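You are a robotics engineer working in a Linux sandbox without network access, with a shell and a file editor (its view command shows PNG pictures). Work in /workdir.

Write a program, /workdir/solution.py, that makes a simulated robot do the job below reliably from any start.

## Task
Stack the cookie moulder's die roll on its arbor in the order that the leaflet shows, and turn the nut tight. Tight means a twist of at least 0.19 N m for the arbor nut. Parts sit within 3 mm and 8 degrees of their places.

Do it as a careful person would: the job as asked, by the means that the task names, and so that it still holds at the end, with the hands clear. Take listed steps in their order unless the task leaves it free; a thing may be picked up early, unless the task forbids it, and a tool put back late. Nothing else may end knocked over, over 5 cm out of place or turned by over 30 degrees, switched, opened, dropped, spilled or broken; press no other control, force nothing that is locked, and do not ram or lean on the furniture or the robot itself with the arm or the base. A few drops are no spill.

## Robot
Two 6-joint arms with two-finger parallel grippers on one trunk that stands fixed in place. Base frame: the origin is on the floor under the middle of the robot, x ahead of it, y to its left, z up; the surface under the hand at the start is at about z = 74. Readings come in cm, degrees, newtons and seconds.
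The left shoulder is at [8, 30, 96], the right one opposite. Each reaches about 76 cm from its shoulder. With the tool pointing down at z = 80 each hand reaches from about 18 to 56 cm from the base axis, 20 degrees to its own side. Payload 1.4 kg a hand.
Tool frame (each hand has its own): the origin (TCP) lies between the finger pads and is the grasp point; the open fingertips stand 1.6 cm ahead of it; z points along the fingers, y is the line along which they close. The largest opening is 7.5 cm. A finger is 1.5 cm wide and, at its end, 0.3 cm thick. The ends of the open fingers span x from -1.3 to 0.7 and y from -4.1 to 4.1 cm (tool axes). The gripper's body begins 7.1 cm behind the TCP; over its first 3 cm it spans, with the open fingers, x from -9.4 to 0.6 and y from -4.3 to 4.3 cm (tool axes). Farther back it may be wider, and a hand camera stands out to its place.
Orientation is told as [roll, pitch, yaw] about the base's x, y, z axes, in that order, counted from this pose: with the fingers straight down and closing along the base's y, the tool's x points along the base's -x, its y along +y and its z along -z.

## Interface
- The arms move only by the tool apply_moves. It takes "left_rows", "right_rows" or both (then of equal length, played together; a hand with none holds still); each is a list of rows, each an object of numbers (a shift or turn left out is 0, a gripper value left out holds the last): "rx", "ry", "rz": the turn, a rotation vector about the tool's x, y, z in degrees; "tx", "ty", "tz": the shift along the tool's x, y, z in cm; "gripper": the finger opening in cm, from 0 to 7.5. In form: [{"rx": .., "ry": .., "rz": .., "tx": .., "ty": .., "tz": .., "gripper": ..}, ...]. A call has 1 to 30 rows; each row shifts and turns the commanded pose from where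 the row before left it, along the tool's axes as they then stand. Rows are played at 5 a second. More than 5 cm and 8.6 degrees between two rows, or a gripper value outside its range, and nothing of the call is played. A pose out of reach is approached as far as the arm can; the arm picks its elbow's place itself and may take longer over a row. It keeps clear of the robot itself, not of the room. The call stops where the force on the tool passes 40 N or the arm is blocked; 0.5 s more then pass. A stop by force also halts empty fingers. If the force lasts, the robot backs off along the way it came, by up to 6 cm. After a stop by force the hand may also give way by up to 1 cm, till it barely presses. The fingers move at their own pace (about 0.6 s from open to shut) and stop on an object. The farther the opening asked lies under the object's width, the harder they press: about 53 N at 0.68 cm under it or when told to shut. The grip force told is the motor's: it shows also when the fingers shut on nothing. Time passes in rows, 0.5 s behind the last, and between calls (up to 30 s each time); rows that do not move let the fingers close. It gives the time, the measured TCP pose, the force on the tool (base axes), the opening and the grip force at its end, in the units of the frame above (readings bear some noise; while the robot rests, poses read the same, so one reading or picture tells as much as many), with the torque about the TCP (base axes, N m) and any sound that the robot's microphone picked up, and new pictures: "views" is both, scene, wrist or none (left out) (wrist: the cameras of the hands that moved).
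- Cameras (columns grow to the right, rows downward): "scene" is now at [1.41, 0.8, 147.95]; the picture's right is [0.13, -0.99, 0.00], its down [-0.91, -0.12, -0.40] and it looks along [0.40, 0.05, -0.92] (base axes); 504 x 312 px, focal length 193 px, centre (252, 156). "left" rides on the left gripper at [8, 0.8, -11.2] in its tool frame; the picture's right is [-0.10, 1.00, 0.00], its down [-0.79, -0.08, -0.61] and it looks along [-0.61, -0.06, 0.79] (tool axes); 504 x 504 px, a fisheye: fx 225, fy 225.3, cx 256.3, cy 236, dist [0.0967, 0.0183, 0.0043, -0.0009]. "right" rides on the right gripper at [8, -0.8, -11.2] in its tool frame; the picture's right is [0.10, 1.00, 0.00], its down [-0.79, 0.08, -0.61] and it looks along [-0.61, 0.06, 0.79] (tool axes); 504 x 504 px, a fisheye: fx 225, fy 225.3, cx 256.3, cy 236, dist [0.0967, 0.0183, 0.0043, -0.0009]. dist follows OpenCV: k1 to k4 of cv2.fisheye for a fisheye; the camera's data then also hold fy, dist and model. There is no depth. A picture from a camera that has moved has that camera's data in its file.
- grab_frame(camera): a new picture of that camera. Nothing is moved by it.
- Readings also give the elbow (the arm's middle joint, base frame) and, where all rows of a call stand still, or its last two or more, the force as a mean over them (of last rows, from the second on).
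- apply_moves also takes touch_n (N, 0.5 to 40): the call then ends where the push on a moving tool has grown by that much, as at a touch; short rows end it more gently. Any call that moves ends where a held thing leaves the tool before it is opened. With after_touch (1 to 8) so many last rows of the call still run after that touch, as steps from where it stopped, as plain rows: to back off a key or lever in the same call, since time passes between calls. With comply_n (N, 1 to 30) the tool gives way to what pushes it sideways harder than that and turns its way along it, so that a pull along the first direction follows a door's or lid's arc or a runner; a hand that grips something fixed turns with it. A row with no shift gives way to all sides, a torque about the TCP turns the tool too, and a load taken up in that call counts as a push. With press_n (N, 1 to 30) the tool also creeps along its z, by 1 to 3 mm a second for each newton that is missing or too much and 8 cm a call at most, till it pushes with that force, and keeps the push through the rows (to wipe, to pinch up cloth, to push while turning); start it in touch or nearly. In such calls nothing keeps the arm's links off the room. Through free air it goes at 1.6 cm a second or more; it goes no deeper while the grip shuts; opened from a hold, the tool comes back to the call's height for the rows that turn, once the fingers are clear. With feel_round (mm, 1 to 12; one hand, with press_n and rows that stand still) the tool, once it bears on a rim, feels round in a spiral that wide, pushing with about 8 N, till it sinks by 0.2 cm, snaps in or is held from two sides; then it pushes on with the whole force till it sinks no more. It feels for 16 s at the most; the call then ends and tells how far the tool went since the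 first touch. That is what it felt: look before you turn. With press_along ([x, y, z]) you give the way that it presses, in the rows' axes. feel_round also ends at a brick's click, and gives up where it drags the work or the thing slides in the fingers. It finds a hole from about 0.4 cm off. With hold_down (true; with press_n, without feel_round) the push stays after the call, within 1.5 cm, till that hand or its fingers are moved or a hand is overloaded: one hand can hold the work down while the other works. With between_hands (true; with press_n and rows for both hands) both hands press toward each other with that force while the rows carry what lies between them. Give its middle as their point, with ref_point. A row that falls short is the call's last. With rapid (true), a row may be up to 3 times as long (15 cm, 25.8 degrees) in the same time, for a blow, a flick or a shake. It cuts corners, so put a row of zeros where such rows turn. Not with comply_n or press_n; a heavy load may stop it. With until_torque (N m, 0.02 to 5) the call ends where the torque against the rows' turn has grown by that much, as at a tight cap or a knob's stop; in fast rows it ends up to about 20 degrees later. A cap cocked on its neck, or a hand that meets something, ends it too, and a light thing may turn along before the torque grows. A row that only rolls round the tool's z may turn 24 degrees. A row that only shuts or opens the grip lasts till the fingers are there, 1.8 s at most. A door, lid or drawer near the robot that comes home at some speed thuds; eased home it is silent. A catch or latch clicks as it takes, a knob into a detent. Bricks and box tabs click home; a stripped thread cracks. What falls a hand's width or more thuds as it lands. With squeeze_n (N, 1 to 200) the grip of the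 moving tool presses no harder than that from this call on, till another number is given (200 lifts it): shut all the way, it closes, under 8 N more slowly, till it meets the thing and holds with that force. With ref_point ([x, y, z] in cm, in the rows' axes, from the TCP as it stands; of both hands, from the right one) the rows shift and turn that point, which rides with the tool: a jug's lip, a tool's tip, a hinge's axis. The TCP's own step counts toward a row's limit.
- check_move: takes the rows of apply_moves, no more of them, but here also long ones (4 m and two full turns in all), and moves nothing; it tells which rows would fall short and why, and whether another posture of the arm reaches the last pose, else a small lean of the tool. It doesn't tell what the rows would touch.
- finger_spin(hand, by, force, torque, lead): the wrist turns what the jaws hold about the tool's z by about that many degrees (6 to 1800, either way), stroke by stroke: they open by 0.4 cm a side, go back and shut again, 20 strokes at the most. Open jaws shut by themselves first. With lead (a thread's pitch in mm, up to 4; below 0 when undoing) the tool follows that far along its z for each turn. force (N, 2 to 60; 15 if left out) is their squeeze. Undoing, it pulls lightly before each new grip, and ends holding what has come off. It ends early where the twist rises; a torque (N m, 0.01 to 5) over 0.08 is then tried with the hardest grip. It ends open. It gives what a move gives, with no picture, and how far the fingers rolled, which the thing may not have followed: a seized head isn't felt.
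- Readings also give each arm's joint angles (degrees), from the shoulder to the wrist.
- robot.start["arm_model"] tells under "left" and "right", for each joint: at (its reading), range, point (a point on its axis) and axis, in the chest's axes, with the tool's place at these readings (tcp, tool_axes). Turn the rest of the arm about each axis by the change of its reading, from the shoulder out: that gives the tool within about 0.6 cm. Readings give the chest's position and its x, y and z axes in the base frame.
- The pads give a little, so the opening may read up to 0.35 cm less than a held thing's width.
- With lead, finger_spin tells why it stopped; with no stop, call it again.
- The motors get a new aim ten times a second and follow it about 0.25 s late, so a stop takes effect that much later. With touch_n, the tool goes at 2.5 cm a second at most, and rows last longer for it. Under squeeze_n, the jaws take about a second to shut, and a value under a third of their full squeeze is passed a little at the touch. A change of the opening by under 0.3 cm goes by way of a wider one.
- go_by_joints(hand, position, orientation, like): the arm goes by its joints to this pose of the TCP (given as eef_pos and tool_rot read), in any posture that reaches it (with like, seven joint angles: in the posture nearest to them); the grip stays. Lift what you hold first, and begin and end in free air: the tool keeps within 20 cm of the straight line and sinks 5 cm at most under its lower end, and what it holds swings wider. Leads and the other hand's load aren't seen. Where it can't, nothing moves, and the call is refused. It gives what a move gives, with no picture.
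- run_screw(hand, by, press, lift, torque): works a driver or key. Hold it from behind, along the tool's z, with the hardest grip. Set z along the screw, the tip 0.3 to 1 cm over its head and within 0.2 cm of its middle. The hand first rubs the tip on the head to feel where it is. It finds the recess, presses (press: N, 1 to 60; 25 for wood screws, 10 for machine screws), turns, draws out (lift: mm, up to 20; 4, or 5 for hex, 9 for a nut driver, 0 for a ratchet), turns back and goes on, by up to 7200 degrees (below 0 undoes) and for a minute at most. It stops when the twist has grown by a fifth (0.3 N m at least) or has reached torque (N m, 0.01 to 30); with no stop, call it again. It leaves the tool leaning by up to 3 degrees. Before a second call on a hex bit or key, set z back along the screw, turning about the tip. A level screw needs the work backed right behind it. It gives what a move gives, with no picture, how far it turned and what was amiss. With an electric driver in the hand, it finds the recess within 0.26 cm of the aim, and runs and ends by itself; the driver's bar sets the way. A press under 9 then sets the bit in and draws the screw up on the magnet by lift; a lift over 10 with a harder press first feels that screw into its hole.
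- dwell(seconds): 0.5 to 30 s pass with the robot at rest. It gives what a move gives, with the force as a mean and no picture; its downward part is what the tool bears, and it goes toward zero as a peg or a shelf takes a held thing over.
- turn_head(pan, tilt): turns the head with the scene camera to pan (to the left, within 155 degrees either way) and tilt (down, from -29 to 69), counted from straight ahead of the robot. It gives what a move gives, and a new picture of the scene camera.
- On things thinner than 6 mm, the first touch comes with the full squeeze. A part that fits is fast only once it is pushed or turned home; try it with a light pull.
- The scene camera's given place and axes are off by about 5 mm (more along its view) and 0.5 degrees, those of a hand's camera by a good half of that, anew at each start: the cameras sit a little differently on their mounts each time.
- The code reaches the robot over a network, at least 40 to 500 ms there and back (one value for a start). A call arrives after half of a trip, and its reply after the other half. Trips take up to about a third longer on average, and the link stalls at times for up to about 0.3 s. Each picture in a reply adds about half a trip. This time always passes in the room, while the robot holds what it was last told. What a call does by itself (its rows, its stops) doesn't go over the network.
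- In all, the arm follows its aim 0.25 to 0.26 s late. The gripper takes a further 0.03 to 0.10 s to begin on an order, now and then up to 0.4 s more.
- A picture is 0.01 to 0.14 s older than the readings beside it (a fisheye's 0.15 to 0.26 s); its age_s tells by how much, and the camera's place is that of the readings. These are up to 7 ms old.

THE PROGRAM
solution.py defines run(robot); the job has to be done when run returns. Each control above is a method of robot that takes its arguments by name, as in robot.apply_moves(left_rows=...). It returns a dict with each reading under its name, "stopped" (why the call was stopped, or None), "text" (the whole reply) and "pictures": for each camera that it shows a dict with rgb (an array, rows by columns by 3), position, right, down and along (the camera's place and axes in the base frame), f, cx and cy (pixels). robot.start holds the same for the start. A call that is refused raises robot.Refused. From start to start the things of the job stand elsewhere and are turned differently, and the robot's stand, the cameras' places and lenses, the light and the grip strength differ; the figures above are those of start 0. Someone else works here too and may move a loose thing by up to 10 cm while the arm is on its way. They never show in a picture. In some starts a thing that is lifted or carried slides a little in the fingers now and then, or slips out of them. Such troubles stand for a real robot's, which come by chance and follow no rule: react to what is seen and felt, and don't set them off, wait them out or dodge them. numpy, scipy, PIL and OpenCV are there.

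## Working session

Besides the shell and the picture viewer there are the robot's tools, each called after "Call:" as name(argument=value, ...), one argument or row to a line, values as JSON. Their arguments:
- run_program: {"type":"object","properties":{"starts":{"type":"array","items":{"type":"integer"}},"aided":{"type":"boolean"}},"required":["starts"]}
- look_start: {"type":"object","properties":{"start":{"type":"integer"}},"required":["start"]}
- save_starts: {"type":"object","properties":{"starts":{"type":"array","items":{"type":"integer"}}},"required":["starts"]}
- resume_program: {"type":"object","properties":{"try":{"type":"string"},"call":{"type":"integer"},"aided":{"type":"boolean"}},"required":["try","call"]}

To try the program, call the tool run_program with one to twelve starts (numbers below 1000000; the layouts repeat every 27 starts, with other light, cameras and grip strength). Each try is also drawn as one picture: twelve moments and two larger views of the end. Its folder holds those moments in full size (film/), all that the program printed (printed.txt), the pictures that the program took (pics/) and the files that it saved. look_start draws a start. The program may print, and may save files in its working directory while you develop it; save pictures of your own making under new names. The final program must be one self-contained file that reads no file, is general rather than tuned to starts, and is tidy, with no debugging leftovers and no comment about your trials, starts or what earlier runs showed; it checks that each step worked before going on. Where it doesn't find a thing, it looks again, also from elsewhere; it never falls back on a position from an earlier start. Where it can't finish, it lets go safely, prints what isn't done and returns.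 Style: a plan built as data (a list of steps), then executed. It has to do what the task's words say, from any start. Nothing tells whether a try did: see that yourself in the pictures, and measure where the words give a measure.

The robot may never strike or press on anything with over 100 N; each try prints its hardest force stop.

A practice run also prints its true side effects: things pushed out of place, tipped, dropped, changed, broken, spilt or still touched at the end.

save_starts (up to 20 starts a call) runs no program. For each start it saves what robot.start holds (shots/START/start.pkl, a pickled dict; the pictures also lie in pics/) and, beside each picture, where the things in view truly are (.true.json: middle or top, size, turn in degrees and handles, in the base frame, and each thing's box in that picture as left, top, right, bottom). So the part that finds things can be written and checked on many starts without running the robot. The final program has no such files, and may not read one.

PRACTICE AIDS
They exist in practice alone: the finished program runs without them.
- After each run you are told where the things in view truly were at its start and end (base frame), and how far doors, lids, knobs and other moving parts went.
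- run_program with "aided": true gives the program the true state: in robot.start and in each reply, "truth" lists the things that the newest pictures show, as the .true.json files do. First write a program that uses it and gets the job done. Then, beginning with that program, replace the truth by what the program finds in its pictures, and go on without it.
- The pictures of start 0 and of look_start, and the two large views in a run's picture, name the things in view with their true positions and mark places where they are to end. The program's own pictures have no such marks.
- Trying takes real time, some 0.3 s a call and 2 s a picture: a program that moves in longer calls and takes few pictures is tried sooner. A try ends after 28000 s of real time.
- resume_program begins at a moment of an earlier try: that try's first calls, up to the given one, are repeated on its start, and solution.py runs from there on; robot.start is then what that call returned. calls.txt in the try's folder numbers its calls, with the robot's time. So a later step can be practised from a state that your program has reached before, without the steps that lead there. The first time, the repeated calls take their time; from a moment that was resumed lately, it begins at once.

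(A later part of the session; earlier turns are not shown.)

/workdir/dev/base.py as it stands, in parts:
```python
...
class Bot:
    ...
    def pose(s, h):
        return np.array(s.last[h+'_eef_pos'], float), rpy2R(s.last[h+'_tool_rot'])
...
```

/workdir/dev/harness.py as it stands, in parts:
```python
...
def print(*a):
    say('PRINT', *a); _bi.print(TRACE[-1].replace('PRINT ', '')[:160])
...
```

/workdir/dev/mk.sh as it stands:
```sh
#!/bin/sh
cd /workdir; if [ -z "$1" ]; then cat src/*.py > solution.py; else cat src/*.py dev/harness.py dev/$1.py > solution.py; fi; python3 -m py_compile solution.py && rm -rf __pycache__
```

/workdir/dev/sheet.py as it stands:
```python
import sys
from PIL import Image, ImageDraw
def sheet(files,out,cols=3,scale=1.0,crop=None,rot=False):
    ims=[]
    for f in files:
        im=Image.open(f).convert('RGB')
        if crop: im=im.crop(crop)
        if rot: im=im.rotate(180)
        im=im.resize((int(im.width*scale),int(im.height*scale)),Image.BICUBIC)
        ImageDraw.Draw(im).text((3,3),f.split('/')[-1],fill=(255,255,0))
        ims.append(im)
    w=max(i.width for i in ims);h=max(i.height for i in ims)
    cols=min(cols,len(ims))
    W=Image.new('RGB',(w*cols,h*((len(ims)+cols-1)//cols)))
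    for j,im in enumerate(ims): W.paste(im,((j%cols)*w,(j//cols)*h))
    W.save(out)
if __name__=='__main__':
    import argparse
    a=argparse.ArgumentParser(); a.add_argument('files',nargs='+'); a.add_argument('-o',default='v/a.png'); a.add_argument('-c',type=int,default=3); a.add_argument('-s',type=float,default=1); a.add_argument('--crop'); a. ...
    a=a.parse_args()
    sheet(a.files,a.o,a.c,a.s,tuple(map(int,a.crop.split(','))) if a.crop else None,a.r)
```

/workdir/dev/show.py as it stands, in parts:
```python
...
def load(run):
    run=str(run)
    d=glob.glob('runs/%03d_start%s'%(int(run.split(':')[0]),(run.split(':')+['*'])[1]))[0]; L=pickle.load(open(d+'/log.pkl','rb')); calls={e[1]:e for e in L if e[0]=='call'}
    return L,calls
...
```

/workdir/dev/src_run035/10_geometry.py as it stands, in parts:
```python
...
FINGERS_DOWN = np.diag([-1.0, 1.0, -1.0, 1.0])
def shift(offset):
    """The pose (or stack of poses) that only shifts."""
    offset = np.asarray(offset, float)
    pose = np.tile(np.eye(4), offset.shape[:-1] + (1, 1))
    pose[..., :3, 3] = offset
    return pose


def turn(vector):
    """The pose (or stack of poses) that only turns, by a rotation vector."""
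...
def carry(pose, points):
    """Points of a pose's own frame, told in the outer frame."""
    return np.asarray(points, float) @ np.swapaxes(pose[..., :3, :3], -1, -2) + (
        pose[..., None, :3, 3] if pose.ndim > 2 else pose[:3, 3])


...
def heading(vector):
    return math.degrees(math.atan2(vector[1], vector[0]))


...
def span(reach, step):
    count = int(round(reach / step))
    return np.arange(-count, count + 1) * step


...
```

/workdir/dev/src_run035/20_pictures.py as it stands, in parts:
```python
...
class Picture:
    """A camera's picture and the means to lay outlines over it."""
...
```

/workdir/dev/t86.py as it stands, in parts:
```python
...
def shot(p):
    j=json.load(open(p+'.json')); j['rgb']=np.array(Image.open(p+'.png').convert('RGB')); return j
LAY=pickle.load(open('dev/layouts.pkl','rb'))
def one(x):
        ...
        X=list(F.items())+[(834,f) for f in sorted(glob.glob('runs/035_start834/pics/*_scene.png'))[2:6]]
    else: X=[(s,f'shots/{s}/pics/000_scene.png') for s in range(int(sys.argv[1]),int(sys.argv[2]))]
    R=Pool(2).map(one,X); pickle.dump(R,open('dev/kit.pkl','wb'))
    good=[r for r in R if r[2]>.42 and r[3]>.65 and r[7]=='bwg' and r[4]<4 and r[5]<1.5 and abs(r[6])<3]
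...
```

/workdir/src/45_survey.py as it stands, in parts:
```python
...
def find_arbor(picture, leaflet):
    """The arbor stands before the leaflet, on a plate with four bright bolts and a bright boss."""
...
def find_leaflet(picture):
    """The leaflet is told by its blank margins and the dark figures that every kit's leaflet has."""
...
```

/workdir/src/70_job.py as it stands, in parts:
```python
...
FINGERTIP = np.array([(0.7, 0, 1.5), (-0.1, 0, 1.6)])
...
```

```bash
cd /workdir; sed -i 's/ X=list/ JOBS=list/; s/else: X=/else: JOBS=/; s/map(one,X)/map(one,JOBS)/' dev/t86.py; time OMP_NUM_THREADS=1 OPENBLAS_NUM_THREADS=1 python3 dev/t86.py runs
```

```text
multiprocessing.pool.RemoteTraceback: 
"""
Traceback (most recent call last):
  File "/workdir/dev/t86.py", line 7, in one
    s,f=x; p=Picture(shot(f[:-4])); t=time.time(); l=find_leaflet(p); t1=time.time()-t; a=find_arbor(p,l.pose); r=read_leaflet(p,l.pose); A,L=LAY[s%27][:2]
                                                                                                                                              ~~~^^^^^^
KeyError: 13
"""

The above exception was the direct cause of the following exception:

Traceback (most recent call last):
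  File "/workdir/dev/t86.py", line 18, in <module>
    R=Pool(2).map(one,JOBS); pickle.dump(R,open('dev/kit.pkl','wb'))
KeyError: 13

real	1m27.350s
user	2m36.128s
sys	0m6.875s
```

Call:
save_starts(
  starts=[2022,2049,2076,2103,2130,2157,2184,2211,2238,2265],
)

```text
shots/2022: start.pkl, pics/000_scene.true.json, pics/000_right.true.json, pics/000_left.true.json
shots/2049: start.pkl, pics/000_scene.true.json, pics/000_right.true.json, pics/000_left.true.json
shots/2076: start.pkl, pics/000_scene.true.json, pics/000_right.true.json, pics/000_left.true.json
shots/2103: start.pkl, pics/000_scene.true.json, pics/000_right.true.json, pics/000_left.true.json
shots/2130: start.pkl, pics/000_scene.true.json, pics/000_right.true.json, pics/000_left.true.json
shots/2157: start.pkl, pics/000_scene.true.json, pics/000_right.true.json, pics/000_left.true.json
shots/2184: start.pkl, pics/000_scene.true.json, pics/000_right.true.json, pics/000_left.true.json
shots/2211: start.pkl, pics/000_scene.true.json, pics/000_right.true.json, pics/000_left.true.json
shots/2238: start.pkl, pics/000_scene.true.json, pics/000_right.true.json, pics/000_left.true.json
shots/2265: start.pkl, pics/000_scene.true.json, pics/000_right.true.json, pics/000_left.true.json
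```

```bash
cd /workdir; python3 - <<'E'
import pickle,glob,numpy as np
L=pickle.load(open('dev/layouts.pkl','rb')); print(sorted(L,key=str))
K={}
for d in sorted(glob.glob('runs/0*')):
    s=int(d.split('start')[1])%27
    if int(d[5:8])<20 or s in K: continue
    try: G=pickle.load(open(d+'/log.pkl','rb'))
    except Exception: continue
    st=[e for e in G if e[0]=='state']
    if st: K[s]=(st[0][3]['arbor'],st[0][3]['leaflet'])
for k in range(27):
    if k not in K and k in L: K[k]=L[k][:2]
print(sorted(set(range(27))-set(K))); pickle.dump(K,open('dev/kits.pkl','wb'))
E
sed -i "s#dev/layouts.pkl#dev/kits.pkl#" dev/t86.py; time OMP_NUM_THREADS=1 OPENBLAS_NUM_THREADS=1 python3 dev/t86.py runs
```

```text
[0, 1, 10, 11, 12, 14, 15, 16, 17, 18, 19, 2, 20, 21, 22, 23, 24, 25, 26, 27, 28, 3, 4, 5, 54, 6, 7, 8, 9]
[]
114 of 117 min [ 0.55  0.75  0.    0.03 -1.38  1.02  1.44] 
5% [ 0.56  0.85  0.    0.09 -1.01  1.12  1.54] 
max [0.59 1.16 2.83 1.42 1.86 1.92 3.  ]
834 009_scene.png [0.56 0.82 0.85 0.14 0.26] bwg
834 010_scene.png [0.55 0.78 1.04 0.37 0.07] bwg
834 011_scene.png [0.57 0.85 0.71 0.83 0.41] None
834 012_scene.png [ 0.54  0.5   9.8   9.87 -2.34] None
834 013_scene.png [ 0.33  0.11 23.81 11.67 98.86] None
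real	1m52.565s
user	3m29.318s
sys	0m8.431s
```

```bash
cd /workdir; sed -i 's/for s in range(int(sys.argv\[1\]),int(sys.argv\[2\]))/for s in map(int,sys.argv[1:])/' dev/t86.py; time OMP_NUM_THREADS=1 OPENBLAS_NUM_THREADS=1 python3 dev/t86.py $(ls shots); python3 dev/sheet.py shots/{2022,2049,2076,2103,2130,2157}/pics/000_scene.png -c 3 -s 0.85 -o v/a.png
```

```text
64 of 80 min [ 0.56  0.8   0.06  0.05 -1.5   1.11  1.53] 
5% [ 0.56  0.87  0.27  0.08 -1.15  1.18  1.62] 
max [0.59 1.16 2.38 1.13 1.1  1.92 2.57]
1009 000_scene.png [0.59 0.97 2.06 1.7  0.16] bwg
1019 000_scene.png [  0.32   0.31  51.8   28.07 102.66] None
1023 000_scene.png [ 0.33  0.27 15.63 17.48 99.23] None
20 000_scene.png [ 0.35  0.43 26.61 18.74 90.01] None
2022 000_scene.png [ 0.32  0.26 24.71 15.71 89.58] None
2049 000_scene.png [ 0.33  0.18 78.58 33.3  10.36] None
2076 000_scene.png [  0.32   0.23  28.85  20.13 106.39] None
2103 000_scene.png [  0.3    0.24  48.92  24.96 100.42] None
2130 000_scene.png [ 0.3   0.14 88.33 24.13  7.86] None
2157 000_scene.png [  0.31   0.24  51.82  26.67 100.32] None
2184 000_scene.png [ 0.32  0.31 24.95 15.76 89.62] None
2211 000_scene.png [  0.3    0.24  51.56  26.29 103.76] None
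2238 000_scene.png [ 0.31  0.23 31.22  3.54 99.62] None
2265 000_scene.png [ 0.32  0.44 26.92 15.2  90.58] None
24 000_scene.png [  0.33   0.27  49.91  25.92 103.23] None
25 000_scene.png [ 0.57  0.92  1.47  1.82 -0.57] bwg
real	1m23.710s
user	2m35.477s
sys	0m6.896s
```

View /workdir/v/a.png

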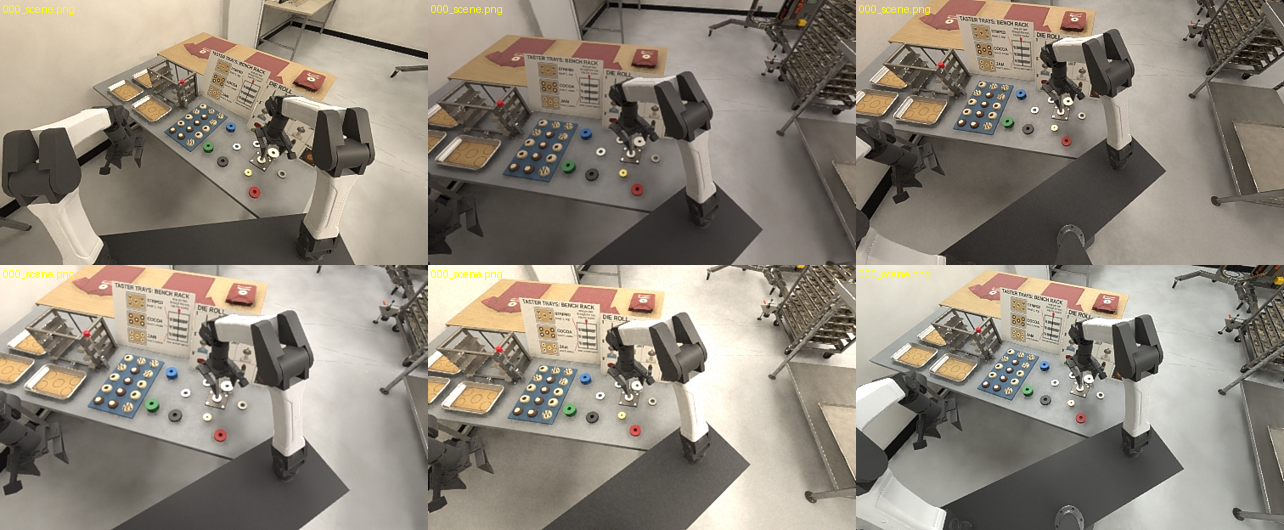

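```bash
cd /workdir; cat > dev/t87.py <<'E'
exec(open('dev/t86.py').read().split('def one')[0])
O={}; exec(''.join(open(f).read() for f in sorted(glob.glob('dev/src_run035/[1-4]*.py'))),O)
for s in (25,1009,1000,1001,1002,1003,1004,1005):
    sh=shot(f'shots/{s}/pics/000_scene'); p=Picture(sh); l=find_leaflet(p); a=find_arbor(p,l.pose)
    lo=O['find_leaflet'](p,O['find_arbor'](p,np.arange(-90,90,5)).pose); ao=O['find_arbor'](p,heading(lo.pose[:2,0])+span(4,2))
    print(s,'leaflet new-old',(l.pose-lo.pose)[:2,3],'%.1f'%(heading(l.pose[:2,0])-heading(lo.pose[:2,0])),'arbor',(a.pose-ao.pose)[:2,3],'%.1f'%(heading(a.pose[:2,0])-heading(ao.pose[:2,0])))
print({k:(*LAY[k][0][:2,3].round().astype(int).tolist(),round(heading(LAY[k][0][:2,0]))) for k in sorted(LAY)})
E
python3 dev/t87.py; sh dev/mk.sh none
```

```text
25 leaflet new-old [-0.06 -0.09] 0.2 arbor [0. 0.] 0.0
1009 leaflet new-old [0.19 0.06] 0.2 arbor [-0.  0.] 0.0
1000 leaflet new-old [0.2  0.14] -0.8 arbor [0. 0.] -0.1
1001 leaflet new-old [0.48 0.06] -1.5 arbor [0. 0.] -0.2
1002 leaflet new-old [0.1  0.08] -0.6 arbor [ 0. -0.] -0.1
1003 leaflet new-old [0.04 0.05] -0.0 arbor [-0.  0.] -0.0
1004 leaflet new-old [ 0.   -0.15] 1.0 arbor [-0. -0.] 0.1
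1005 leaflet new-old [-0.05 -0.01] 0.3 arbor [-0. -0.] -0.2
{0: (49, -13, 1), 1: (47, 2, 0), 2: (48, 6, 0), 3: (47, 6, 0), 4: (47, -4, 0), 5: (51, 1, 0), 6: (52, 2, 1), 7: (48, -4, -1), 8: (46, 1, 0), 9: (46, 7, 0), 10: (45, 5, 0), 11: (58, -8, 0), 12: (49, 2, 0), 13: (46, 11, 0), 14: (53, 7, 0), 15: (46, 3, 0), 16: (53, 6, 0), 17: (48, 5, 0), 18: (46, -4, -1), 19: (47, -4, 0), 20: (44, -29, -45), 21: (51, 6, 0), 22: (47, -4, -1), 23: (48, -4, 0), 24: (45, -29, -46), 25: (47, 2, 0), 26: (50, 11, 1)}
```

Call:
run_program(
  starts=[834,2022,2049,2076,2103,2130,2018,2045],
  aided=false,
)

```text
start 834: the program ran to its end; ended at 808 s after 335 calls; force stops 0; side effects: none; picture: runs/037_start834/film.png
truly, at the start (base frame, cm): drive gear middle [46.0, -9.7, 74.8], turned 44.0 degrees; spacer middle [54.9, -29.6, 74.6], turned 77.0 degrees; blue die ring middle [67.7, -17.3, 75.5], turned -175.0 degrees; spacer middle [54.2, -18.4, 74.6], turned -110.0 degrees; white die ring middle [47.4, -35.9, 75.5], turned -176.0 degrees; spacer middle [36.5, -37.1, 74.6], turned -12.0 degrees; green die ring middle [55.0, -3.1, 75.5], turned -91.0 degrees; end collar middle [29.2, -21.7, 74.7], turned 87.0 degrees; arbor nut middle [38.4, -20.9, 75.0], turned -133.0 degrees; leaflet middle [58.3, -47.2, 87.3], turned -136.0 degrees; cocoa cookie middle [63.7, 11.4, 75.8], turned 168.0 degrees; striped cookie middle [58.8, 6.4, 75.9], turned 70.0 degrees; cocoa cookie middle [68.6, 16.4, 75.8], turned 42.0 degrees; jam cookie middle [63.5, 1.7, 75.8], turned -123.0 degrees; cocoa cookie middle [68.5, 6.8, 75.8], turned 146.0 degrees; jam cookie middle [73.3, 11.8, 75.8], turned -14.0 degrees
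truly, at the end (base frame, cm): drive gear middle [44.6, -29.0, 77.0], turned 45.0 degrees; spacer middle [44.6, -29.0, 86.8], turned 45.0 degrees; blue die ring middle [44.5, -29.0, 80.5], turned 165.0 degrees; spacer middle [44.6, -28.9, 82.6], turned -121.0 degrees; white die ring middle [44.5, -29.0, 84.7], turned -135.0 degrees; spacer middle [44.6, -28.9, 78.4], turned 3.0 degrees; green die ring middle [44.5, -29.0, 88.9], turned -135.0 degrees; end collar middle [44.6, -29.0, 91.1], turned 36.0 degrees; arbor nut middle [44.5, -29.0, 92.9], turned -164.0 degrees; leaflet middle [58.3, -47.2, 87.3], turned -136.0 degrees
#21 52s put on the part of panel 2: the right arm was stopped: stopped in row 1 (right hand): the held thing left the tool; the commanded pose is now the measur
#35 87s put on the part of panel 2: the right arm was stopped: stopped in row 6 (right hand): the held thing left the tool; the commanded pose is now the measur
#335 808s The die roll is stacked and its nut is tight.

start 2022: the program ran to its end; ended at 745 s after 307 calls; force stops 0; side effects: none; picture: runs/037_start2022/film.png
truly, at the start (base frame, cm): drive gear middle [46.0, -9.7, 74.8], turned 44.0 degrees; spacer middle [54.9, -29.6, 74.6], turned 77.0 degrees; blue die ring middle [67.7, -17.3, 75.5], turned -175.0 degrees; spacer middle [54.2, -18.4, 74.6], turned -110.0 degrees; white die ring middle [47.4, -35.9, 75.5], turned -176.0 degrees; spacer middle [36.5, -37.1, 74.6], turned -12.0 degrees; green die ring middle [55.0, -3.1, 75.5], turned -91.0 degrees; end collar middle [29.2, -21.7, 74.7], turned 87.0 degrees; arbor nut middle [38.4, -20.9, 75.0], turned -133.0 degrees; leaflet middle [58.3, -47.2, 87.3], turned -136.0 degrees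; cocoa cookie middle [63.7, 11.4, 75.8], turned 168.0 degrees; striped cookie middle [58.8, 6.4, 75.9], turned 70.0 degrees; cocoa cookie middle [68.6, 16.4, 75.8], turned 42.0 degrees; cocoa cookie middle [68.5, 6.8, 75.8], turned 146.0 degrees; jam cookie middle [63.5, 1.7, 75.8], turned -123.0 degrees; jam cookie middle [73.3, 11.8, 75.8], turned -14.0 degrees
truly, at the end (base frame, cm): drive gear middle [44.5, -29.0, 77.0], turned 45.0 degrees; spacer middle [44.6, -29.0, 86.8], turned 122.0 degrees; blue die ring middle [44.6, -29.0, 80.5], turned 165.0 degrees; spacer middle [44.6, -29.0, 82.6], turned -120.0 degrees; white die ring middle [44.6, -29.0, 84.7], turned -135.0 degrees; spacer middle [44.5, -29.0, 78.4], turned -1.0 degrees; green die ring middle [44.6, -29.0, 88.9], turned -136.0 degrees; end collar middle [44.6, -29.0, 91.1], turned 32.0 degrees; arbor nut middle [44.5, -29.0, 92.9], turned -166.0 degrees; leaflet middle [58.3, -47.2, 87.3], turned -136.0 degrees
#170 345s put on the part of panel 8: the right arm was stopped: stopped in row 6 (right hand): the held thing left the tool; the commanded pose is now the meas
#307 745s The die roll is stacked and its nut is tight.

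start 2049: the program ran to its end; ended at 491 s after 204 calls; force stops 0; side effects: none; picture: runs/037_start2049/film.png
truly, at the start (base frame, cm): drive gear middle [46.0, -9.7, 74.8], turned 44.0 degrees; spacer middle [54.9, -29.6, 74.6], turned 77.0 degrees; blue die ring middle [67.7, -17.3, 75.5], turned -175.0 degrees; spacer middle [54.2, -18.4, 74.6], turned -110.0 degrees; white die ring middle [47.4, -35.9, 75.5], turned -176.0 degrees; spacer middle [36.5, -37.1, 74.6], turned -12.0 degrees; green die ring middle [55.0, -3.1, 75.5], turned -91.0 degrees; end collar middle [29.2, -21.7, 74.7], turned 87.0 degrees; arbor nut middle [38.4, -20.9, 75.0], turned -133.0 degrees; leaflet middle [58.3, -47.2, 87.3], turned -136.0 degrees; cocoa cookie middle [63.7, 11.4, 75.8], turned 168.0 degrees; striped cookie middle [58.8, 6.4, 75.9], turned 70.0 degrees; cocoa cookie middle [68.6, 16.4, 75.8], turned 42.0 degrees; cocoa cookie middle [68.5, 6.8, 75.8], turned 146.0 degrees; jam cookie middle [63.5, 1.7, 75.8], turned -123.0 degrees; jam cookie middle [73.3, 11.8, 75.8], turned -14.0 degrees
truly, at the end (base frame, cm): drive gear middle [44.5, -29.0, 77.0], turned -15.0 degrees; spacer middle [54.9, -29.6, 74.6], turned 77.0 degrees; blue die ring middle [55.1, -34.2, 76.8], turned -46.0 degrees; spacer middle [54.3, -18.4, 74.6], turned -110.0 degrees; white die ring middle [47.4, -36.0, 75.5], turned -177.0 degrees; spacer middle [44.6, -28.9, 78.4], turned 3.0 degrees; green die ring middle [55.0, -3.1, 75.5], turned -91.0 degrees; end collar middle [29.2, -21.7, 74.7], turned 87.0 degrees; arbor nut middle [38.4, -20.9, 75.0], turned -133.0 degrees; leaflet middle [58.3, -47.2, 87.3], turned -136.0 degrees
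#20 42s put on the part of panel 2: the right arm was stopped: stopped in row 6 (right hand): the held thing left the tool; the commanded pose is now the measur
#86 150s put on the part of panel 4: the right arm was stopped: stopped in row 21 (right hand): the held thing left the tool; the commanded pose is now the meas
#100 189s put on the part of panel 4: the blue die ring is not where it was
#114 230s put on the part of panel 4: the blue die ring is not where it was
#129 272s put on the part of panel 4: the blue die ring is not where it was
#150 333s put on the part of panel 4: the blue die ring is not where it was
#164 371s put on the part of panel 4: the blue die ring is not where it was
#185 435s put on the part of panel 4: the blue die ring is not where it was
#202 484s put on the part of panel 4: neither hand can get at the blue die ring
#204 491s Not done: put on the part of panel 4; put on the part of panel 5; put on the part of panel 6; put on the part of panel 7; put on the part of panel 8;

start 2076: the program ran to its end; ended at 604 s after 301 calls; force stops 0; side effects: none; picture: runs/037_start2076/film.png
truly, at the start (base frame, cm): drive gear middle [46.0, -9.7, 74.8], turned 44.0 degrees; spacer middle [54.9, -29.6, 74.6], turned 77.0 degrees; blue die ring middle [67.7, -17.3, 75.5], turned -175.0 degrees; spacer middle [54.2, -18.4, 74.6], turned -110.0 degrees; white die ring middle [47.4, -35.9, 75.5], turned -176.0 degrees; spacer middle [36.5, -37.1, 74.6], turned -12.0 degrees; green die ring middle [55.0, -3.1, 75.5], turned -91.0 degrees; end collar middle [29.2, -21.7, 74.7], turned 87.0 degrees; arbor nut middle [38.4, -20.9, 75.0], turned -133.0 degrees; leaflet middle [58.3, -47.2, 87.3], turned -136.0 degrees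; cocoa cookie middle [63.7, 11.4, 75.8], turned 168.0 degrees; striped cookie middle [58.8, 6.4, 75.9], turned 70.0 degrees; cocoa cookie middle [68.6, 16.4, 75.8], turned 42.0 degrees; cocoa cookie middle [68.5, 6.8, 75.8], turned 146.0 degrees; jam cookie middle [63.5, 1.7, 75.8], turned -123.0 degrees; jam cookie middle [73.3, 11.8, 75.8], turned -14.0 degrees
truly, at the end (base frame, cm): drive gear middle [44.5, -29.0, 77.0], turned -13.0 degrees; spacer middle [44.6, -28.9, 86.8], turned 43.0 degrees; blue die ring middle [44.6, -29.0, 80.5], turned 165.0 degrees; spacer middle [44.6, -29.0, 78.4], turned -125.0 degrees; white die ring middle [44.6, -29.0, 84.7], turned -137.0 degrees; spacer middle [44.5, -29.0, 82.6], turned 34.0 degrees; green die ring middle [44.5, -29.0, 88.9], turned -133.0 degrees; end collar middle [44.5, -29.0, 91.1], turned 38.0 degrees; arbor nut middle [44.5, -29.0, 92.9], turned -162.0 degrees; leaflet middle [58.3, -47.2, 87.3], turned -136.0 degrees
#19 42s put on the part of panel 2: the right arm was stopped: stopped in row 6 (right hand): the held thing left the tool; the commanded pose is now the measur
#56 104s put on the part of panel 3: the spacer is not where it was
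#301 604s The die roll is stacked and its nut is tight.

start 2103: the program ran to its end; ended at 611 s after 291 calls; force stops 0; side effects: none; picture: runs/037_start2103/film.png
truly, at the start (base frame, cm): drive gear middle [46.0, -9.7, 74.8], turned 44.0 degrees; spacer middle [54.9, -29.6, 74.6], turned 77.0 degrees; blue die ring middle [67.7, -17.3, 75.5], turned -175.0 degrees; spacer middle [54.2, -18.4, 74.6], turned -110.0 degrees; white die ring middle [47.4, -35.9, 75.5], turned -176.0 degrees; spacer middle [36.5, -37.1, 74.6], turned -12.0 degrees; green die ring middle [55.0, -3.1, 75.5], turned -91.0 degrees; end collar middle [29.2, -21.7, 74.7], turned 87.0 degrees; arbor nut middle [38.4, -20.9, 75.0], turned -133.0 degrees; leaflet middle [58.3, -47.2, 87.3], turned -136.0 degrees; cocoa cookie middle [63.7, 11.4, 75.8], turned 168.0 degrees; striped cookie middle [58.8, 6.4, 75.9], turned 70.0 degrees; cocoa cookie middle [68.6, 16.4, 75.8], turned 42.0 degrees; cocoa cookie middle [68.5, 6.8, 75.8], turned 146.0 degrees; jam cookie middle [63.5, 1.7, 75.8], turned -123.0 degrees; jam cookie middle [73.3, 11.8, 75.8], turned -14.0 degrees
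truly, at the end (base frame, cm): drive gear middle [44.5, -29.0, 77.0], turned 45.0 degrees; spacer middle [44.6, -28.9, 86.8], turned 41.0 degrees; blue die ring middle [44.5, -29.0, 80.5], turned 165.0 degrees; spacer middle [44.5, -29.0, 82.6], turned -122.0 degrees; white die ring middle [44.5, -29.0, 84.7], turned -135.0 degrees; spacer middle [44.5, -29.0, 78.4], turned 27.0 degrees; green die ring middle [44.6, -29.0, 88.9], turned -135.0 degrees; end collar middle [44.5, -29.0, 91.1], turned 31.0 degrees; arbor nut middle [44.5, -29.0, 92.9], turned -166.0 degrees; leaflet middle [58.3, -47.2, 87.3], turned -136.0 degrees
#40 79s put on the part of panel 3: the spacer is not where it was
#291 610s The die roll is stacked and its nut is tight.

start 2130: the program ran to its end; ended at 649 s after 325 calls; force stops 0; side effects: none; picture: runs/037_start2130/film.png
truly, at the start (base frame, cm): drive gear middle [46.0, -9.7, 74.8], turned 44.0 degrees; spacer middle [54.9, -29.6, 74.6], turned 77.0 degrees; blue die ring middle [67.7, -17.3, 75.5], turned -175.0 degrees; spacer middle [54.2, -18.4, 74.6], turned -110.0 degrees; white die ring middle [47.4, -35.9, 75.5], turned -176.0 degrees; spacer middle [36.5, -37.1, 74.6], turned -12.0 degrees; green die ring middle [55.0, -3.1, 75.5], turned -91.0 degrees; end collar middle [29.2, -21.7, 74.7], turned 87.0 degrees; arbor nut middle [38.4, -20.9, 75.0], turned -133.0 degrees; leaflet middle [58.3, -47.2, 87.3], turned -136.0 degrees; cocoa cookie middle [63.7, 11.4, 75.8], turned 168.0 degrees; striped cookie middle [58.8, 6.4, 75.9], turned 70.0 degrees; cocoa cookie middle [68.6, 16.4, 75.8], turned 42.0 degrees; jam cookie middle [63.5, 1.7, 75.8], turned -123.0 degrees; cocoa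 cookie middle [68.5, 6.8, 75.8], turned 146.0 degrees; jam cookie middle [73.3, 11.8, 75.8], turned -14.0 degrees
truly, at the end (base frame, cm): drive gear middle [44.5, -29.0, 77.0], turned 45.0 degrees; spacer middle [44.6, -29.0, 86.8], turned 45.0 degrees; blue die ring middle [44.5, -29.0, 80.5], turned 165.0 degrees; spacer middle [44.5, -29.0, 82.6], turned -84.0 degrees; white die ring middle [44.6, -29.0, 84.7], turned -134.0 degrees; spacer middle [44.6, -29.0, 78.4], turned 3.0 degrees; green die ring middle [44.5, -29.0, 88.9], turned -132.0 degrees; end collar middle [44.6, -29.0, 91.1], turned 31.0 degrees; arbor nut middle [44.5, -29.0, 92.9], turned -164.0 degrees; leaflet middle [58.3, -47.2, 87.3], turned -136.0 degrees
#67 112s put on the part of panel 4: the blue die ring is not where it was
#108 184s put on the part of panel 5: the right arm was stopped: stopped in row 6 (right hand): the held thing left the tool; the commanded pose is now the meas
#325 649s The die roll is stacked and its nut is tight.

start 2018: the program ran to its end; ended at 623 s after 280 calls; force stops 0; side effects: none; picture: runs/037_start2018/film.png
truly, at the start (base frame, cm): drive gear middle [41.7, -21.8, 74.8], turned -64.0 degrees; spacer middle [32.9, -25.5, 74.6], turned 15.0 degrees; blue die ring middle [67.4, -16.0, 75.5], turned 32.0 degrees; spacer middle [35.0, -36.0, 74.6], turned -123.0 degrees; white die ring middle [54.9, -26.0, 75.5], turned 142.0 degrees; spacer middle [29.1, -32.1, 74.6], turned -117.0 degrees; green die ring middle [59.2, -8.4, 75.5], turned 87.0 degrees; end collar middle [44.8, -11.7, 74.7], turned -144.0 degrees; arbor nut middle [46.3, -38.8, 75.0], turned -117.0 degrees; leaflet middle [59.0, -46.2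, 87.3], turned -135.0 degrees; cocoa cookie middle [63.7, 11.4, 75.8], turned 168.0 degrees; striped cookie middle [58.8, 6.4, 75.9], turned 70.0 degrees; cocoa cookie middle [68.6, 16.4, 75.8], turned 42.0 degrees; cocoa cookie middle [68.5, 6.8, 75.8], turned 146.0 degrees; jam cookie middle [63.5, 1.7, 75.8], turned -123.0 degrees; jam cookie middle [73.3, 11.8, 75.8], turned -14.0 degrees
truly, at the end (base frame, cm): drive gear middle [44.5, -29.0, 77.0], turned -15.0 degrees; spacer middle [44.6, -29.0, 82.6], turned -11.0 degrees; blue die ring middle [44.5, -29.0, 80.5], turned 44.0 degrees; spacer middle [44.5, -29.0, 78.4], turned -106.0 degrees; white die ring middle [44.6, -29.0, 84.7], turned 164.0 degrees; spacer middle [44.5, -28.9, 86.8], turned -57.0 degrees; green die ring middle [44.6, -29.0, 88.9], turned 44.0 degrees; end collar middle [44.6, -29.0, 91.1], turned -169.0 degrees; arbor nut middle [44.5, -29.0, 92.9], turned -117.0 degrees; leaflet middle [59.0, -46.2, 87.3], turned -135.0 degrees
#280 622s The die roll is stacked and its nut is tight.

start 2045: the program ran to its end; ended at 726 s after 333 calls; force stops 0; side effects: none; picture: runs/037_start2045/film.png
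truly, at the start (base frame, cm): drive gear middle [41.7, -21.8, 74.8], turned -64.0 degrees; spacer middle [32.9, -25.5, 74.6], turned 15.0 degrees; blue die ring middle [67.4, -16.0, 75.5], turned 32.0 degrees; spacer middle [35.0, -36.0, 74.6], turned -123.0 degrees; white die ring middle [54.9, -26.0, 75.5], turned 142.0 degrees; spacer middle [29.1, -32.1, 74.6], turned -117.0 degrees; green die ring middle [59.2, -8.4, 75.5], turned 87.0 degrees; end collar middle [44.8, -11.7, 74.7], turned -144.0 degrees; arbor nut middle [46.3, -38.8, 75.0], turned -117.0 degrees; leaflet middle [59.0, -46.2, 87.3], turned -135.0 degrees; cocoa cookie middle [63.7, 11.4, 75.8], turned 168.0 degrees; striped cookie middle [58.8, 6.4, 75.9], turned 70.0 degrees; cocoa cookie middle [68.6, 16.4, 75.8], turned 42.0 degrees; cocoa cookie middle [68.5, 6.8, 75.8], turned 146.0 degrees; jam cookie middle [63.5, 1.7, 75.8], turned -123.0 degrees; jam cookie middle [73.3, 11.8, 75.8], turned -14.0 degrees
truly, at the end (base frame, cm): drive gear middle [44.5, -29.0, 77.0], turned -15.0 degrees; spacer middle [44.5, -29.0, 82.6], turned 9.0 degrees; blue die ring middle [44.5, -29.0, 80.5], turned 103.0 degrees; spacer middle [44.6, -29.0, 78.4], turned -107.0 degrees; white die ring middle [44.5, -29.0, 84.7], turned 163.0 degrees; spacer middle [44.5, -29.0, 86.8], turned -62.0 degrees; green die ring middle [44.6, -29.0, 88.9], turned 46.0 degrees; end collar middle [44.6, -29.0, 91.1], turned -169.0 degrees; arbor nut middle [44.5, -29.0, 92.9], turned -117.0 degrees; leaflet middle [59.0, -46.2, 87.3], turned -135.0 degrees
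#94 189s put on the part of panel 4: the blue die ring is pushed aside
#123 242s put on the part of panel 5: the spacer is not where it was
#333 726s The die roll is stacked and its nut is tight.
```

```bash
cd /workdir; python3 dev/t80.py 35 | grep -v "n   [12] .*\[\]$"; for s in 037_start834 037_start2049 037_start2076 035_start835 037_start2103; do echo == $s; grep -E "PICK|fit drive|settle|grip |NOTE|SURVEY" runs/$s/trace.txt | sed 's/; the commanded.*//' | cut -c1-170 | sed -n '2,11p'; done
```

```text
spacer     tilt 15 n   4  u -0.03±0.28 [-0.35 0.38] v 0.06±0.12  []
spacer     tilt 20 n  19  u -0.11±0.16 [-0.69 0.04] v 0.07±0.09  ['slip+1']
spacer     tilt 25 n   3  u -0.06±0.03 [-0.08 -0.03] v 0.17±0.02  []
spacer     tilt 30 n   3  u -0.07±0.07 [-0.18 -0.02] v 0.02±0.12  []
spacer     tilt 35 n  12  u -0.11±0.13 [-0.28 0.10] v 0.06±0.10  []
spacer     tilt 40 n  13  u -0.02±0.13 [-0.28 0.25] v 0.06±0.10  []
spacer     tilt 45 n   9  u 0.04±0.12 [-0.07 0.28] v 0.01±0.09  []
end collar tilt 20 n   7  u -0.01±0.12 [-0.23 0.18] v 0.01±0.10  []
end collar tilt 35 n   7  u -0.04±0.06 [-0.16 0.04] v 0.09±0.03  []
end collar tilt 40 n   4  u -0.04±0.10 [-0.16 0.11] v 0.05±0.04  []
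arbor nut  tilt 20 n   7  u -0.03±0.08 [-0.18 0.09] v -0.00±0.21  []
arbor nut  tilt 35 n   7  u 0.06±0.12 [-0.08 0.29] v 0.03±0.05  []
arbor nut  tilt 40 n   5  u -0.02±0.11 [-0.23 0.09] v 0.10±0.08  []
drive gear tilt 20 n  10  u 0.09±0.17 [-0.12 0.31] v -0.09±0.09  ['slip+1', 'slip+1', 'slip+2', 'slip+1']
drive gear tilt 30 n   4  u 0.06±0.08 [-0.00 0.19] v -0.02±0.09  []
drive gear tilt 35 n   8  u 0.02±0.10 [-0.13 0.17] v 0.06±0.09  ['slip+2']
die ring   tilt 15 n   5  u 0.02±0.09 [-0.07 0.15] v -0.11±0.18  []
die ring   tilt 30 n   9  u -0.08±0.11 [-0.27 0.09] v 0.12±0.11  ['slip+1']
die ring   tilt 35 n  17  u -0.09±0.07 [-0.21 0.15] v 0.07±0.08  []
die ring   tilt 40 n  21  u -0.04±0.13 [-0.29 0.12] v 0.15±0.14  ['slip+2']
die ring   tilt 45 n   2  u 0.01±0.06 [-0.05 0.07] v 0.13±0.11  ['the blue die ring is push']
== 037_start834
#8 19s PICK drive gear [46.94 -8.76] right cost 3.44 az 27.42 tilt 20 7.50
#11 32s   grip 7.50 7.50 0.10 F [-2.8 -0.8 -1.8]
#13 38s   fit drive gear 0.79 d [-0.47  0.03 -0.14] [  0.2   0.2 -17.6]
#15 41s   fit drive gear 0.77 d [-0.09 -0.09  0.04] [-0.3  0.3 -0.2]
#18 46s   settle 2 [46.1 -8.9 75.8] err [ 0.11  0.   -0.02] [ 0.2 -0.   0.2] F [-4.8 -1.5  1.1] w 7.50
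#19 48s   grip 0.00 5.66 39.40 F [-0.3 -0.7  0.8]
#21 52s NOTE stopped in row 1 (right hand): the held thing left the tool
#23 55s   grip 4.86 4.85 0.00 F [-0.1  0.6  0.4]
#25 63s SURVEY white 1.04 [ 48.3 -35.2] space 1.04 [ 55.9 -28.9] drive 1.00 [45.9 -8.8] end c 1.00 [ 29.8 -21. ] space 0.99 [ 55.3 -17.5] space 0.98 [ 37.2 -36.5] blue  0
#25 63s PICK drive gear [45.94 -8.76] right cost 3.31 az 28.01 tilt 20 7.50
== 037_start2049
#8 16s PICK drive gear [ 46.89 -10.19] right cost 3.43 az 25.85 tilt 20 7.50
#11 28s   grip 7.50 7.52 0.30 F [-2.9 -0.2 -1.5]
#13 33s   fit drive gear 0.82 d [-0.51  0.42  0.04] [  0.3   0.4 -16.5]
#15 36s   fit drive gear 0.77 d [-0.   -0.06 -0.08] [-0.  -0.  -0.1]
#18 39s   settle 2 [ 46.1 -10.   75.8] err [-0.41 -0.33 -0.22] [-0.5  0.8  0.2] F [1.4 1.4 0. ] w 7.52
#19 40s   grip 0.00 5.68 39.50 F [ 1.   1.3 -0.1]
#20 42s NOTE stopped in row 6 (right hand): the held thing left the tool
#22 44s   grip 4.86 4.88 0.00 F [-1.8 -0.2  0.7]
#24 50s SURVEY space 1.11 [ 55.  -18.8] space 1.08 [ 55.5 -30. ] white 1.07 [ 48.  -36.3] arbor 1.05 [ 39.1 -21.3] drive 1.01 [ 46.3 -10.1] end c 0.99 [ 29.7 -22.1] blue 
#24 50s PICK drive gear [ 46.26 -10.06] right cost 3.73 az 51.34 tilt 20 7.50
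== 037_start2076
#10 23s SURVEY white 1.11 [ 48.1 -35.4] space 1.05 [ 55.  -18.2] space 1.04 [ 55.6 -29.2] arbor 0.99 [ 39.2 -20.5] blue  0.99 [ 68.2 -17. ] end c 0.99 [ 30.  -21.6] drive
#10 23s PICK drive gear [46.9  -9.43] right cost 3.38 az 26.70 tilt 20 7.50
#11 29s   grip 7.50 7.51 0.10 F [-2.7 -0.7 -2.1]
#13 34s   fit drive gear 0.74 d [-0.44  0.47 -0.2 ] [  0.    0.1 -16.7]
#15 36s   fit drive gear 0.76 d [-0.03 -0.05 -0.01] [-0.2  0.3 -0.1]
#17 39s   settle 1 [46.2 -9.1 75.6] err [-0.02 -0.09  0.08] [-0.1  0.2  0.2] F [-5.  -2.7  1.2] w 7.51
#18 40s   grip 0.00 5.65 39.00 F [-6.1 -2.7  0.9]
#19 42s NOTE stopped in row 6 (right hand): the held thing left the tool
#21 44s   grip 4.86 4.88 0.10 F [-0.2 -0.5  0. ]
#23 51s SURVEY space 1.05 [ 55.  -18.2] space 1.04 [ 55.6 -29.2] white 1.04 [ 48.1 -35.4] drive 1.00 [46.1 -9.7] end c 0.99 [ 30.  -21.6] blue  0.94 [ 68.4 -17. ] space 0
== 035_start835
#8 17s PICK drive gear [44.91 10.1 ] left cost 5.75 az -72.09 tilt 35 7.50
#12 33s   grip 7.50 7.51 0.00 F [-3.   1.6 -1.3]
#14 38s   fit drive gear 0.86 d [-0.32  0.09 -0.32] [ 0.2  0.9 19.3]
#16 41s   fit drive gear 0.89 d [ 0.   -0.24 -0.02] [ 0.1 -0.1 -0.4]
#19 44s   settle 2 [44.4 10.4 75.5] err [ 0.03  0.07 -0.01] [0.  0.1 0.4] F [-5.9  0.9  1.7] w 7.51
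#20 46s   grip 0.00 5.64 36.90 F [-2.   0.2  1.4]
#22 50s NOTE stopped in row 8 (left hand): the held thing left the tool
#24 52s   grip 4.86 4.83 0.00 F [-0.3 -0.6 -0.2]
#26 59s SURVEY white 1.04 [ 48.6 -20.7] end c 1.02 [ 34.1 -20.4] drive 0.99 [44.3 10.5] space 0.94 [57.4 -5.8] blue  0.92 [49.9 20.1] space 0.86 [ 38.7 -10.8] arbor 0.86 
#26 59s PICK drive gear [44.28 10.47] left cost 5.55 az -42.03 tilt 35 7.50
== 037_start2103
#10 25s SURVEY space 1.10 [ 35.8 -37. ] white 1.10 [ 46.7 -36. ] space 1.05 [ 54.2 -29.7] space 1.02 [ 53.7 -18.4] drive 1.01 [45.7 -9.8] end c 0.99 [ 28.8 -21.8] arbor 0
#10 25s PICK drive gear [45.65 -9.79] right cost 3.39 az 27.01 tilt 20 7.50
#11 32s   grip 7.50 7.52 0.00 F [-3.  -0.6  0.5]
#13 36s   fit drive gear 0.84 d [-0.2   0.22  0.11] [  0.4   0.5 -17.3]
#15 39s   fit drive gear 0.82 d [-0.03 -0.01  0.03] [-0.1  0.3  0.1]
#18 43s   settle 2 [45.2 -9.7 76. ] err [ 0.13 -0.08 -0.09] [-0.2 -0.1  0.1] F [2.5 1.7 1.1] w 7.52
#19 44s   grip 0.00 5.68 39.60 F [-0.4  0.1  2.9]
#22 52s   fit drive gear 0.73 d [ 0.26  0.14 -0.05] [ 0.4 -0.8 -0.6]
#27 58s   settle 4 [ 43.6 -29.3  95.7] err [ 0.11 -0.09  0.21] [-0.1 -0.6  0. ] F [-2.2 -0.5 -1.2] w 5.68
#35 68s   grip 7.50 7.44 0.10 F [-0.4 -0.5  2. ]
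```

```bash
cd /workdir; grep -A22 "PICK blue" runs/037_start2045/trace.txt | head -0; awk '/#7[5-9] |#8[0-9] |#9[0-9] |#10[0-9] /' runs/037_start2045/trace.txt | cut -c1-175 | head -48; cat > dev/oldpinch.py <<'E'


def grasp_pose(part, pose, azimuth, tilt):
    facing_way = turn(np.asarray(azimuth, float)[..., None] * Z) @ turn(-tilt * Y) @ FINGERS_DOWN
    depth = min(part.height - max(part.under - 0.15, 0.2), 2.0)
    pinch = np.array([-0.1, 0, 1.1]) if depth < 1.5 else np.array([-0.3, 0, 0.5])
    lowest = carry(turn(-tilt * Y) @ FINGERS_DOWN, FINGERTIP - pinch)[:, 2].min()
    return shift(pose[:3, 3] + (part.height - depth - lowest) * Z) @ facing_way @ shift(-pinch)
PLAN = PLAN[:5]
E
sh dev/mk.sh oldpinch
```

```text
#75 140s   glide 1 [ 44.7 -29.4  96.6] err [-0.17 -0.12 -0.24] [0.1 0.7 0.4] F [ 1.4 -0.4 -0.4] w 5.50
#77 142s   settle 2 [ 44.7 -29.4  96.4] err [-0.04  0.06 -0.08] [-0.1  0.2  0.2] F [ 1.  -1.4 -0.5] w 5.50
#78 144s   glide 1 [ 44.7 -29.4  94.7] err [-0.05 -0.12 -0.31] [-0.1  0.4 -0. ] F [0.3 0.1 1.6] w 5.50
#79 145s   glide 1 [ 44.7 -29.4  93.4] err [-0.14  0.06  0.24] [-0.1  0.4 -0. ] F [-3.6  0.1  5.7] w 5.50
#80 147s   glide 1 [ 44.7 -29.4  92.2] err [ 0.11 -0.01  1.31] [ 0.2 -0.7  0.1] F [-4.4  0.6  9.6] w 5.50
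#81 148s   glide 1 [ 44.7 -29.4  92.2] err [0.14 0.   1.26] [-0.  -0.9 -0.4] F [-5.8  0.2  8.7] w 5.50
#82 150s   glide 1 [ 44.7 -29.4  92.2] err [0.04 0.09 0.37] [ 0.5 -0.   0.4] F [-8.3 -2.3  4.4] w 5.50
#83 152s   glide 1 [ 44.7 -29.4  90.9] err [0.06 0.09 1.54] [ 0.2 -0.4  0.1] F [-8.  -0.5 13.2] w 5.50
#84 153s   glide 1 [ 44.7 -29.4  90.9] err [ 0.02 -0.06  1.51] [ 0.2 -0.7 -0.5] F [-11.4   1.1  11.5] w 5.50
#85 155s   glide 1 [ 44.7 -29.4  90.9] err [0.03 0.09 1.51] [ 0.4 -1.1  0.7] F [-9.2 -0.8 13.3] w 5.50
#86 156s   glide 1 [ 44.7 -29.5  90.9] err [ 0.01 -0.03  1.46] [ 0.2 -1.2 -0.7] F [-11.1   0.2   9.7] w 5.50
#87 159s   glide 1 [ 44.7 -29.3  90.9] err [0.01 0.09 1.52] [ 0.1 -1.2  0.9] F [-15.8  -1.8   8.1] w 5.50
#88 162s   glide 1 [ 44.7 -29.5  90.9] err [-0.01 -0.03  1.45] [ 0.3 -0.9 -0.6] F [-12.1  -0.9   6.7] w 5.50
#89 165s   glide 1 [ 44.7 -29.3  90.9] err [-0.    0.07  1.5 ] [-0.3 -1.2  0.7] F [-11.3  -0.1   9. ] w 5.49
#90 170s   glide 1 [ 44.7 -29.6  90.9] err [-0.06 -0.01  1.11] [ 0.6 -0.5 -0.6] F [-8.1 -0.1  6. ] w 5.49
#91 175s   glide 1 [ 44.7 -29.2  90.9] err [ 0.75 -0.01  1.09] [-1.7 -1.1  3.2] F [-1.8 -3.5  2.1] w 5.46
#92 181s   glide 1 [ 45.1 -29.3  90.9] err [0.55 0.08 0.68] [ 1.4  0.1 -3.4] F [-5.1  3.   0.7] w 5.46
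#94 189s   glide 2 [ 45.4 -29.5  90.9] err [ 1.35 -0.54  0.45] [-1.1 -1.9  1.3] F [ 4.9 -5.9 -6.5] w 5.09
#94 189s PRINT put on the part of panel 4: the blue die ring is pushed aside
#94 189s RECOVER {'keep_hold': True}
#96 193s   glide 1 [ 46.9 -30.1  97.5] err [-0.27 -0.02 -0.3 ] [0.1 0.7 0.1] F [ 0.7 -0.7 -4.3] w 4.74
#96 193s STEP 6 put on the part of panel 4
#97 196s   sweep right 3 [ 44.4 -29.4  97.9] err [-0.28  0.03 -0.38] F [1.8 0.8 1. ] w 4.74
#98 197s   fit blue die ring 0.77 d [-1.14 -0.08 -0.71] [  1.1  -4.3 -29.9]
#98 197s   fit arbor False 0.70 tip d [-0.06 -0.05  0.15] [ 0.2 -0.3  0.1]
#98 197s   corr right [ 0.3  0.8 -0.1  0.2  0.  -2.1] [ 0.4 -0.5  0.1]
#99 201s   sweep right 3 [ 45.8 -28.8  99.5] err [-0.09  0.11 -0.22] F [-3.   1.2 -3. ] w 4.74
#100 202s   fit blue die ring 0.69 d [-1.2  -0.73  0.36] [-0.3  0.5 -3.4]
#100 202s   fit arbor False 0.70 tip d [-0.21 -0.1  -0.09] [ 0.7 -0.2 -0. ]
#100 202s   corr right [ 0.8  1.  -0.3  0.3  0.8 -2.1] [ 0.6 -0.4  0.3]
#101 204s   sweep right 2 [ 47.  -28.1  99.5] err [ 0.05 -0.08 -0.  ] F [-2.   1.1 -2. ] w 4.74
#102 205s   fit blue die ring 0.74 d [-0.03 -0.    0.02] [ 0.6  0.2 -0.3]
#102 205s   fit arbor False 0.69 tip d [-0.01  0.01  0.03] [ 0.1 -0.1 -0. ]
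#102 205s   corr right [ 0.8  1.1 -0.3  0.4  1.  -2.2] [ 0.6 -0.4  0.3]
#103 207s   glide 1 [ 47.  -28.   96.9] err [-0.05 -0.15 -0.11] [-0.3  0.2  0. ] F [ 0.1 -1.2  1.4] w 4.74
#106 210s   settle 3 [ 47.  -28.   96.7] err [-0.05  0.04 -0.05] [0.  0.2 0.1] F [-2.7  0.4 -2. ] w 4.74
#107 211s   glide 1 [ 47. -28.  95.] err [ 0.01 -0.08 -0.11] [-0.   0.5 -0.1] F [-0.1  0.  -0.4] w 4.74
#108 213s   glide 1 [ 47.  -28.   93.8] err [0.08 0.05 0.02] [0.3 0.3 0. ] F [2.2 0.2 2.5] w 4.74
#109 214s   glide 1 [ 47.  -28.   92.5] err [-0.02  0.14  0.1 ] [ 0.5 -0.2  0.1] F [-0.2  0.2  2.5] w 4.74
```

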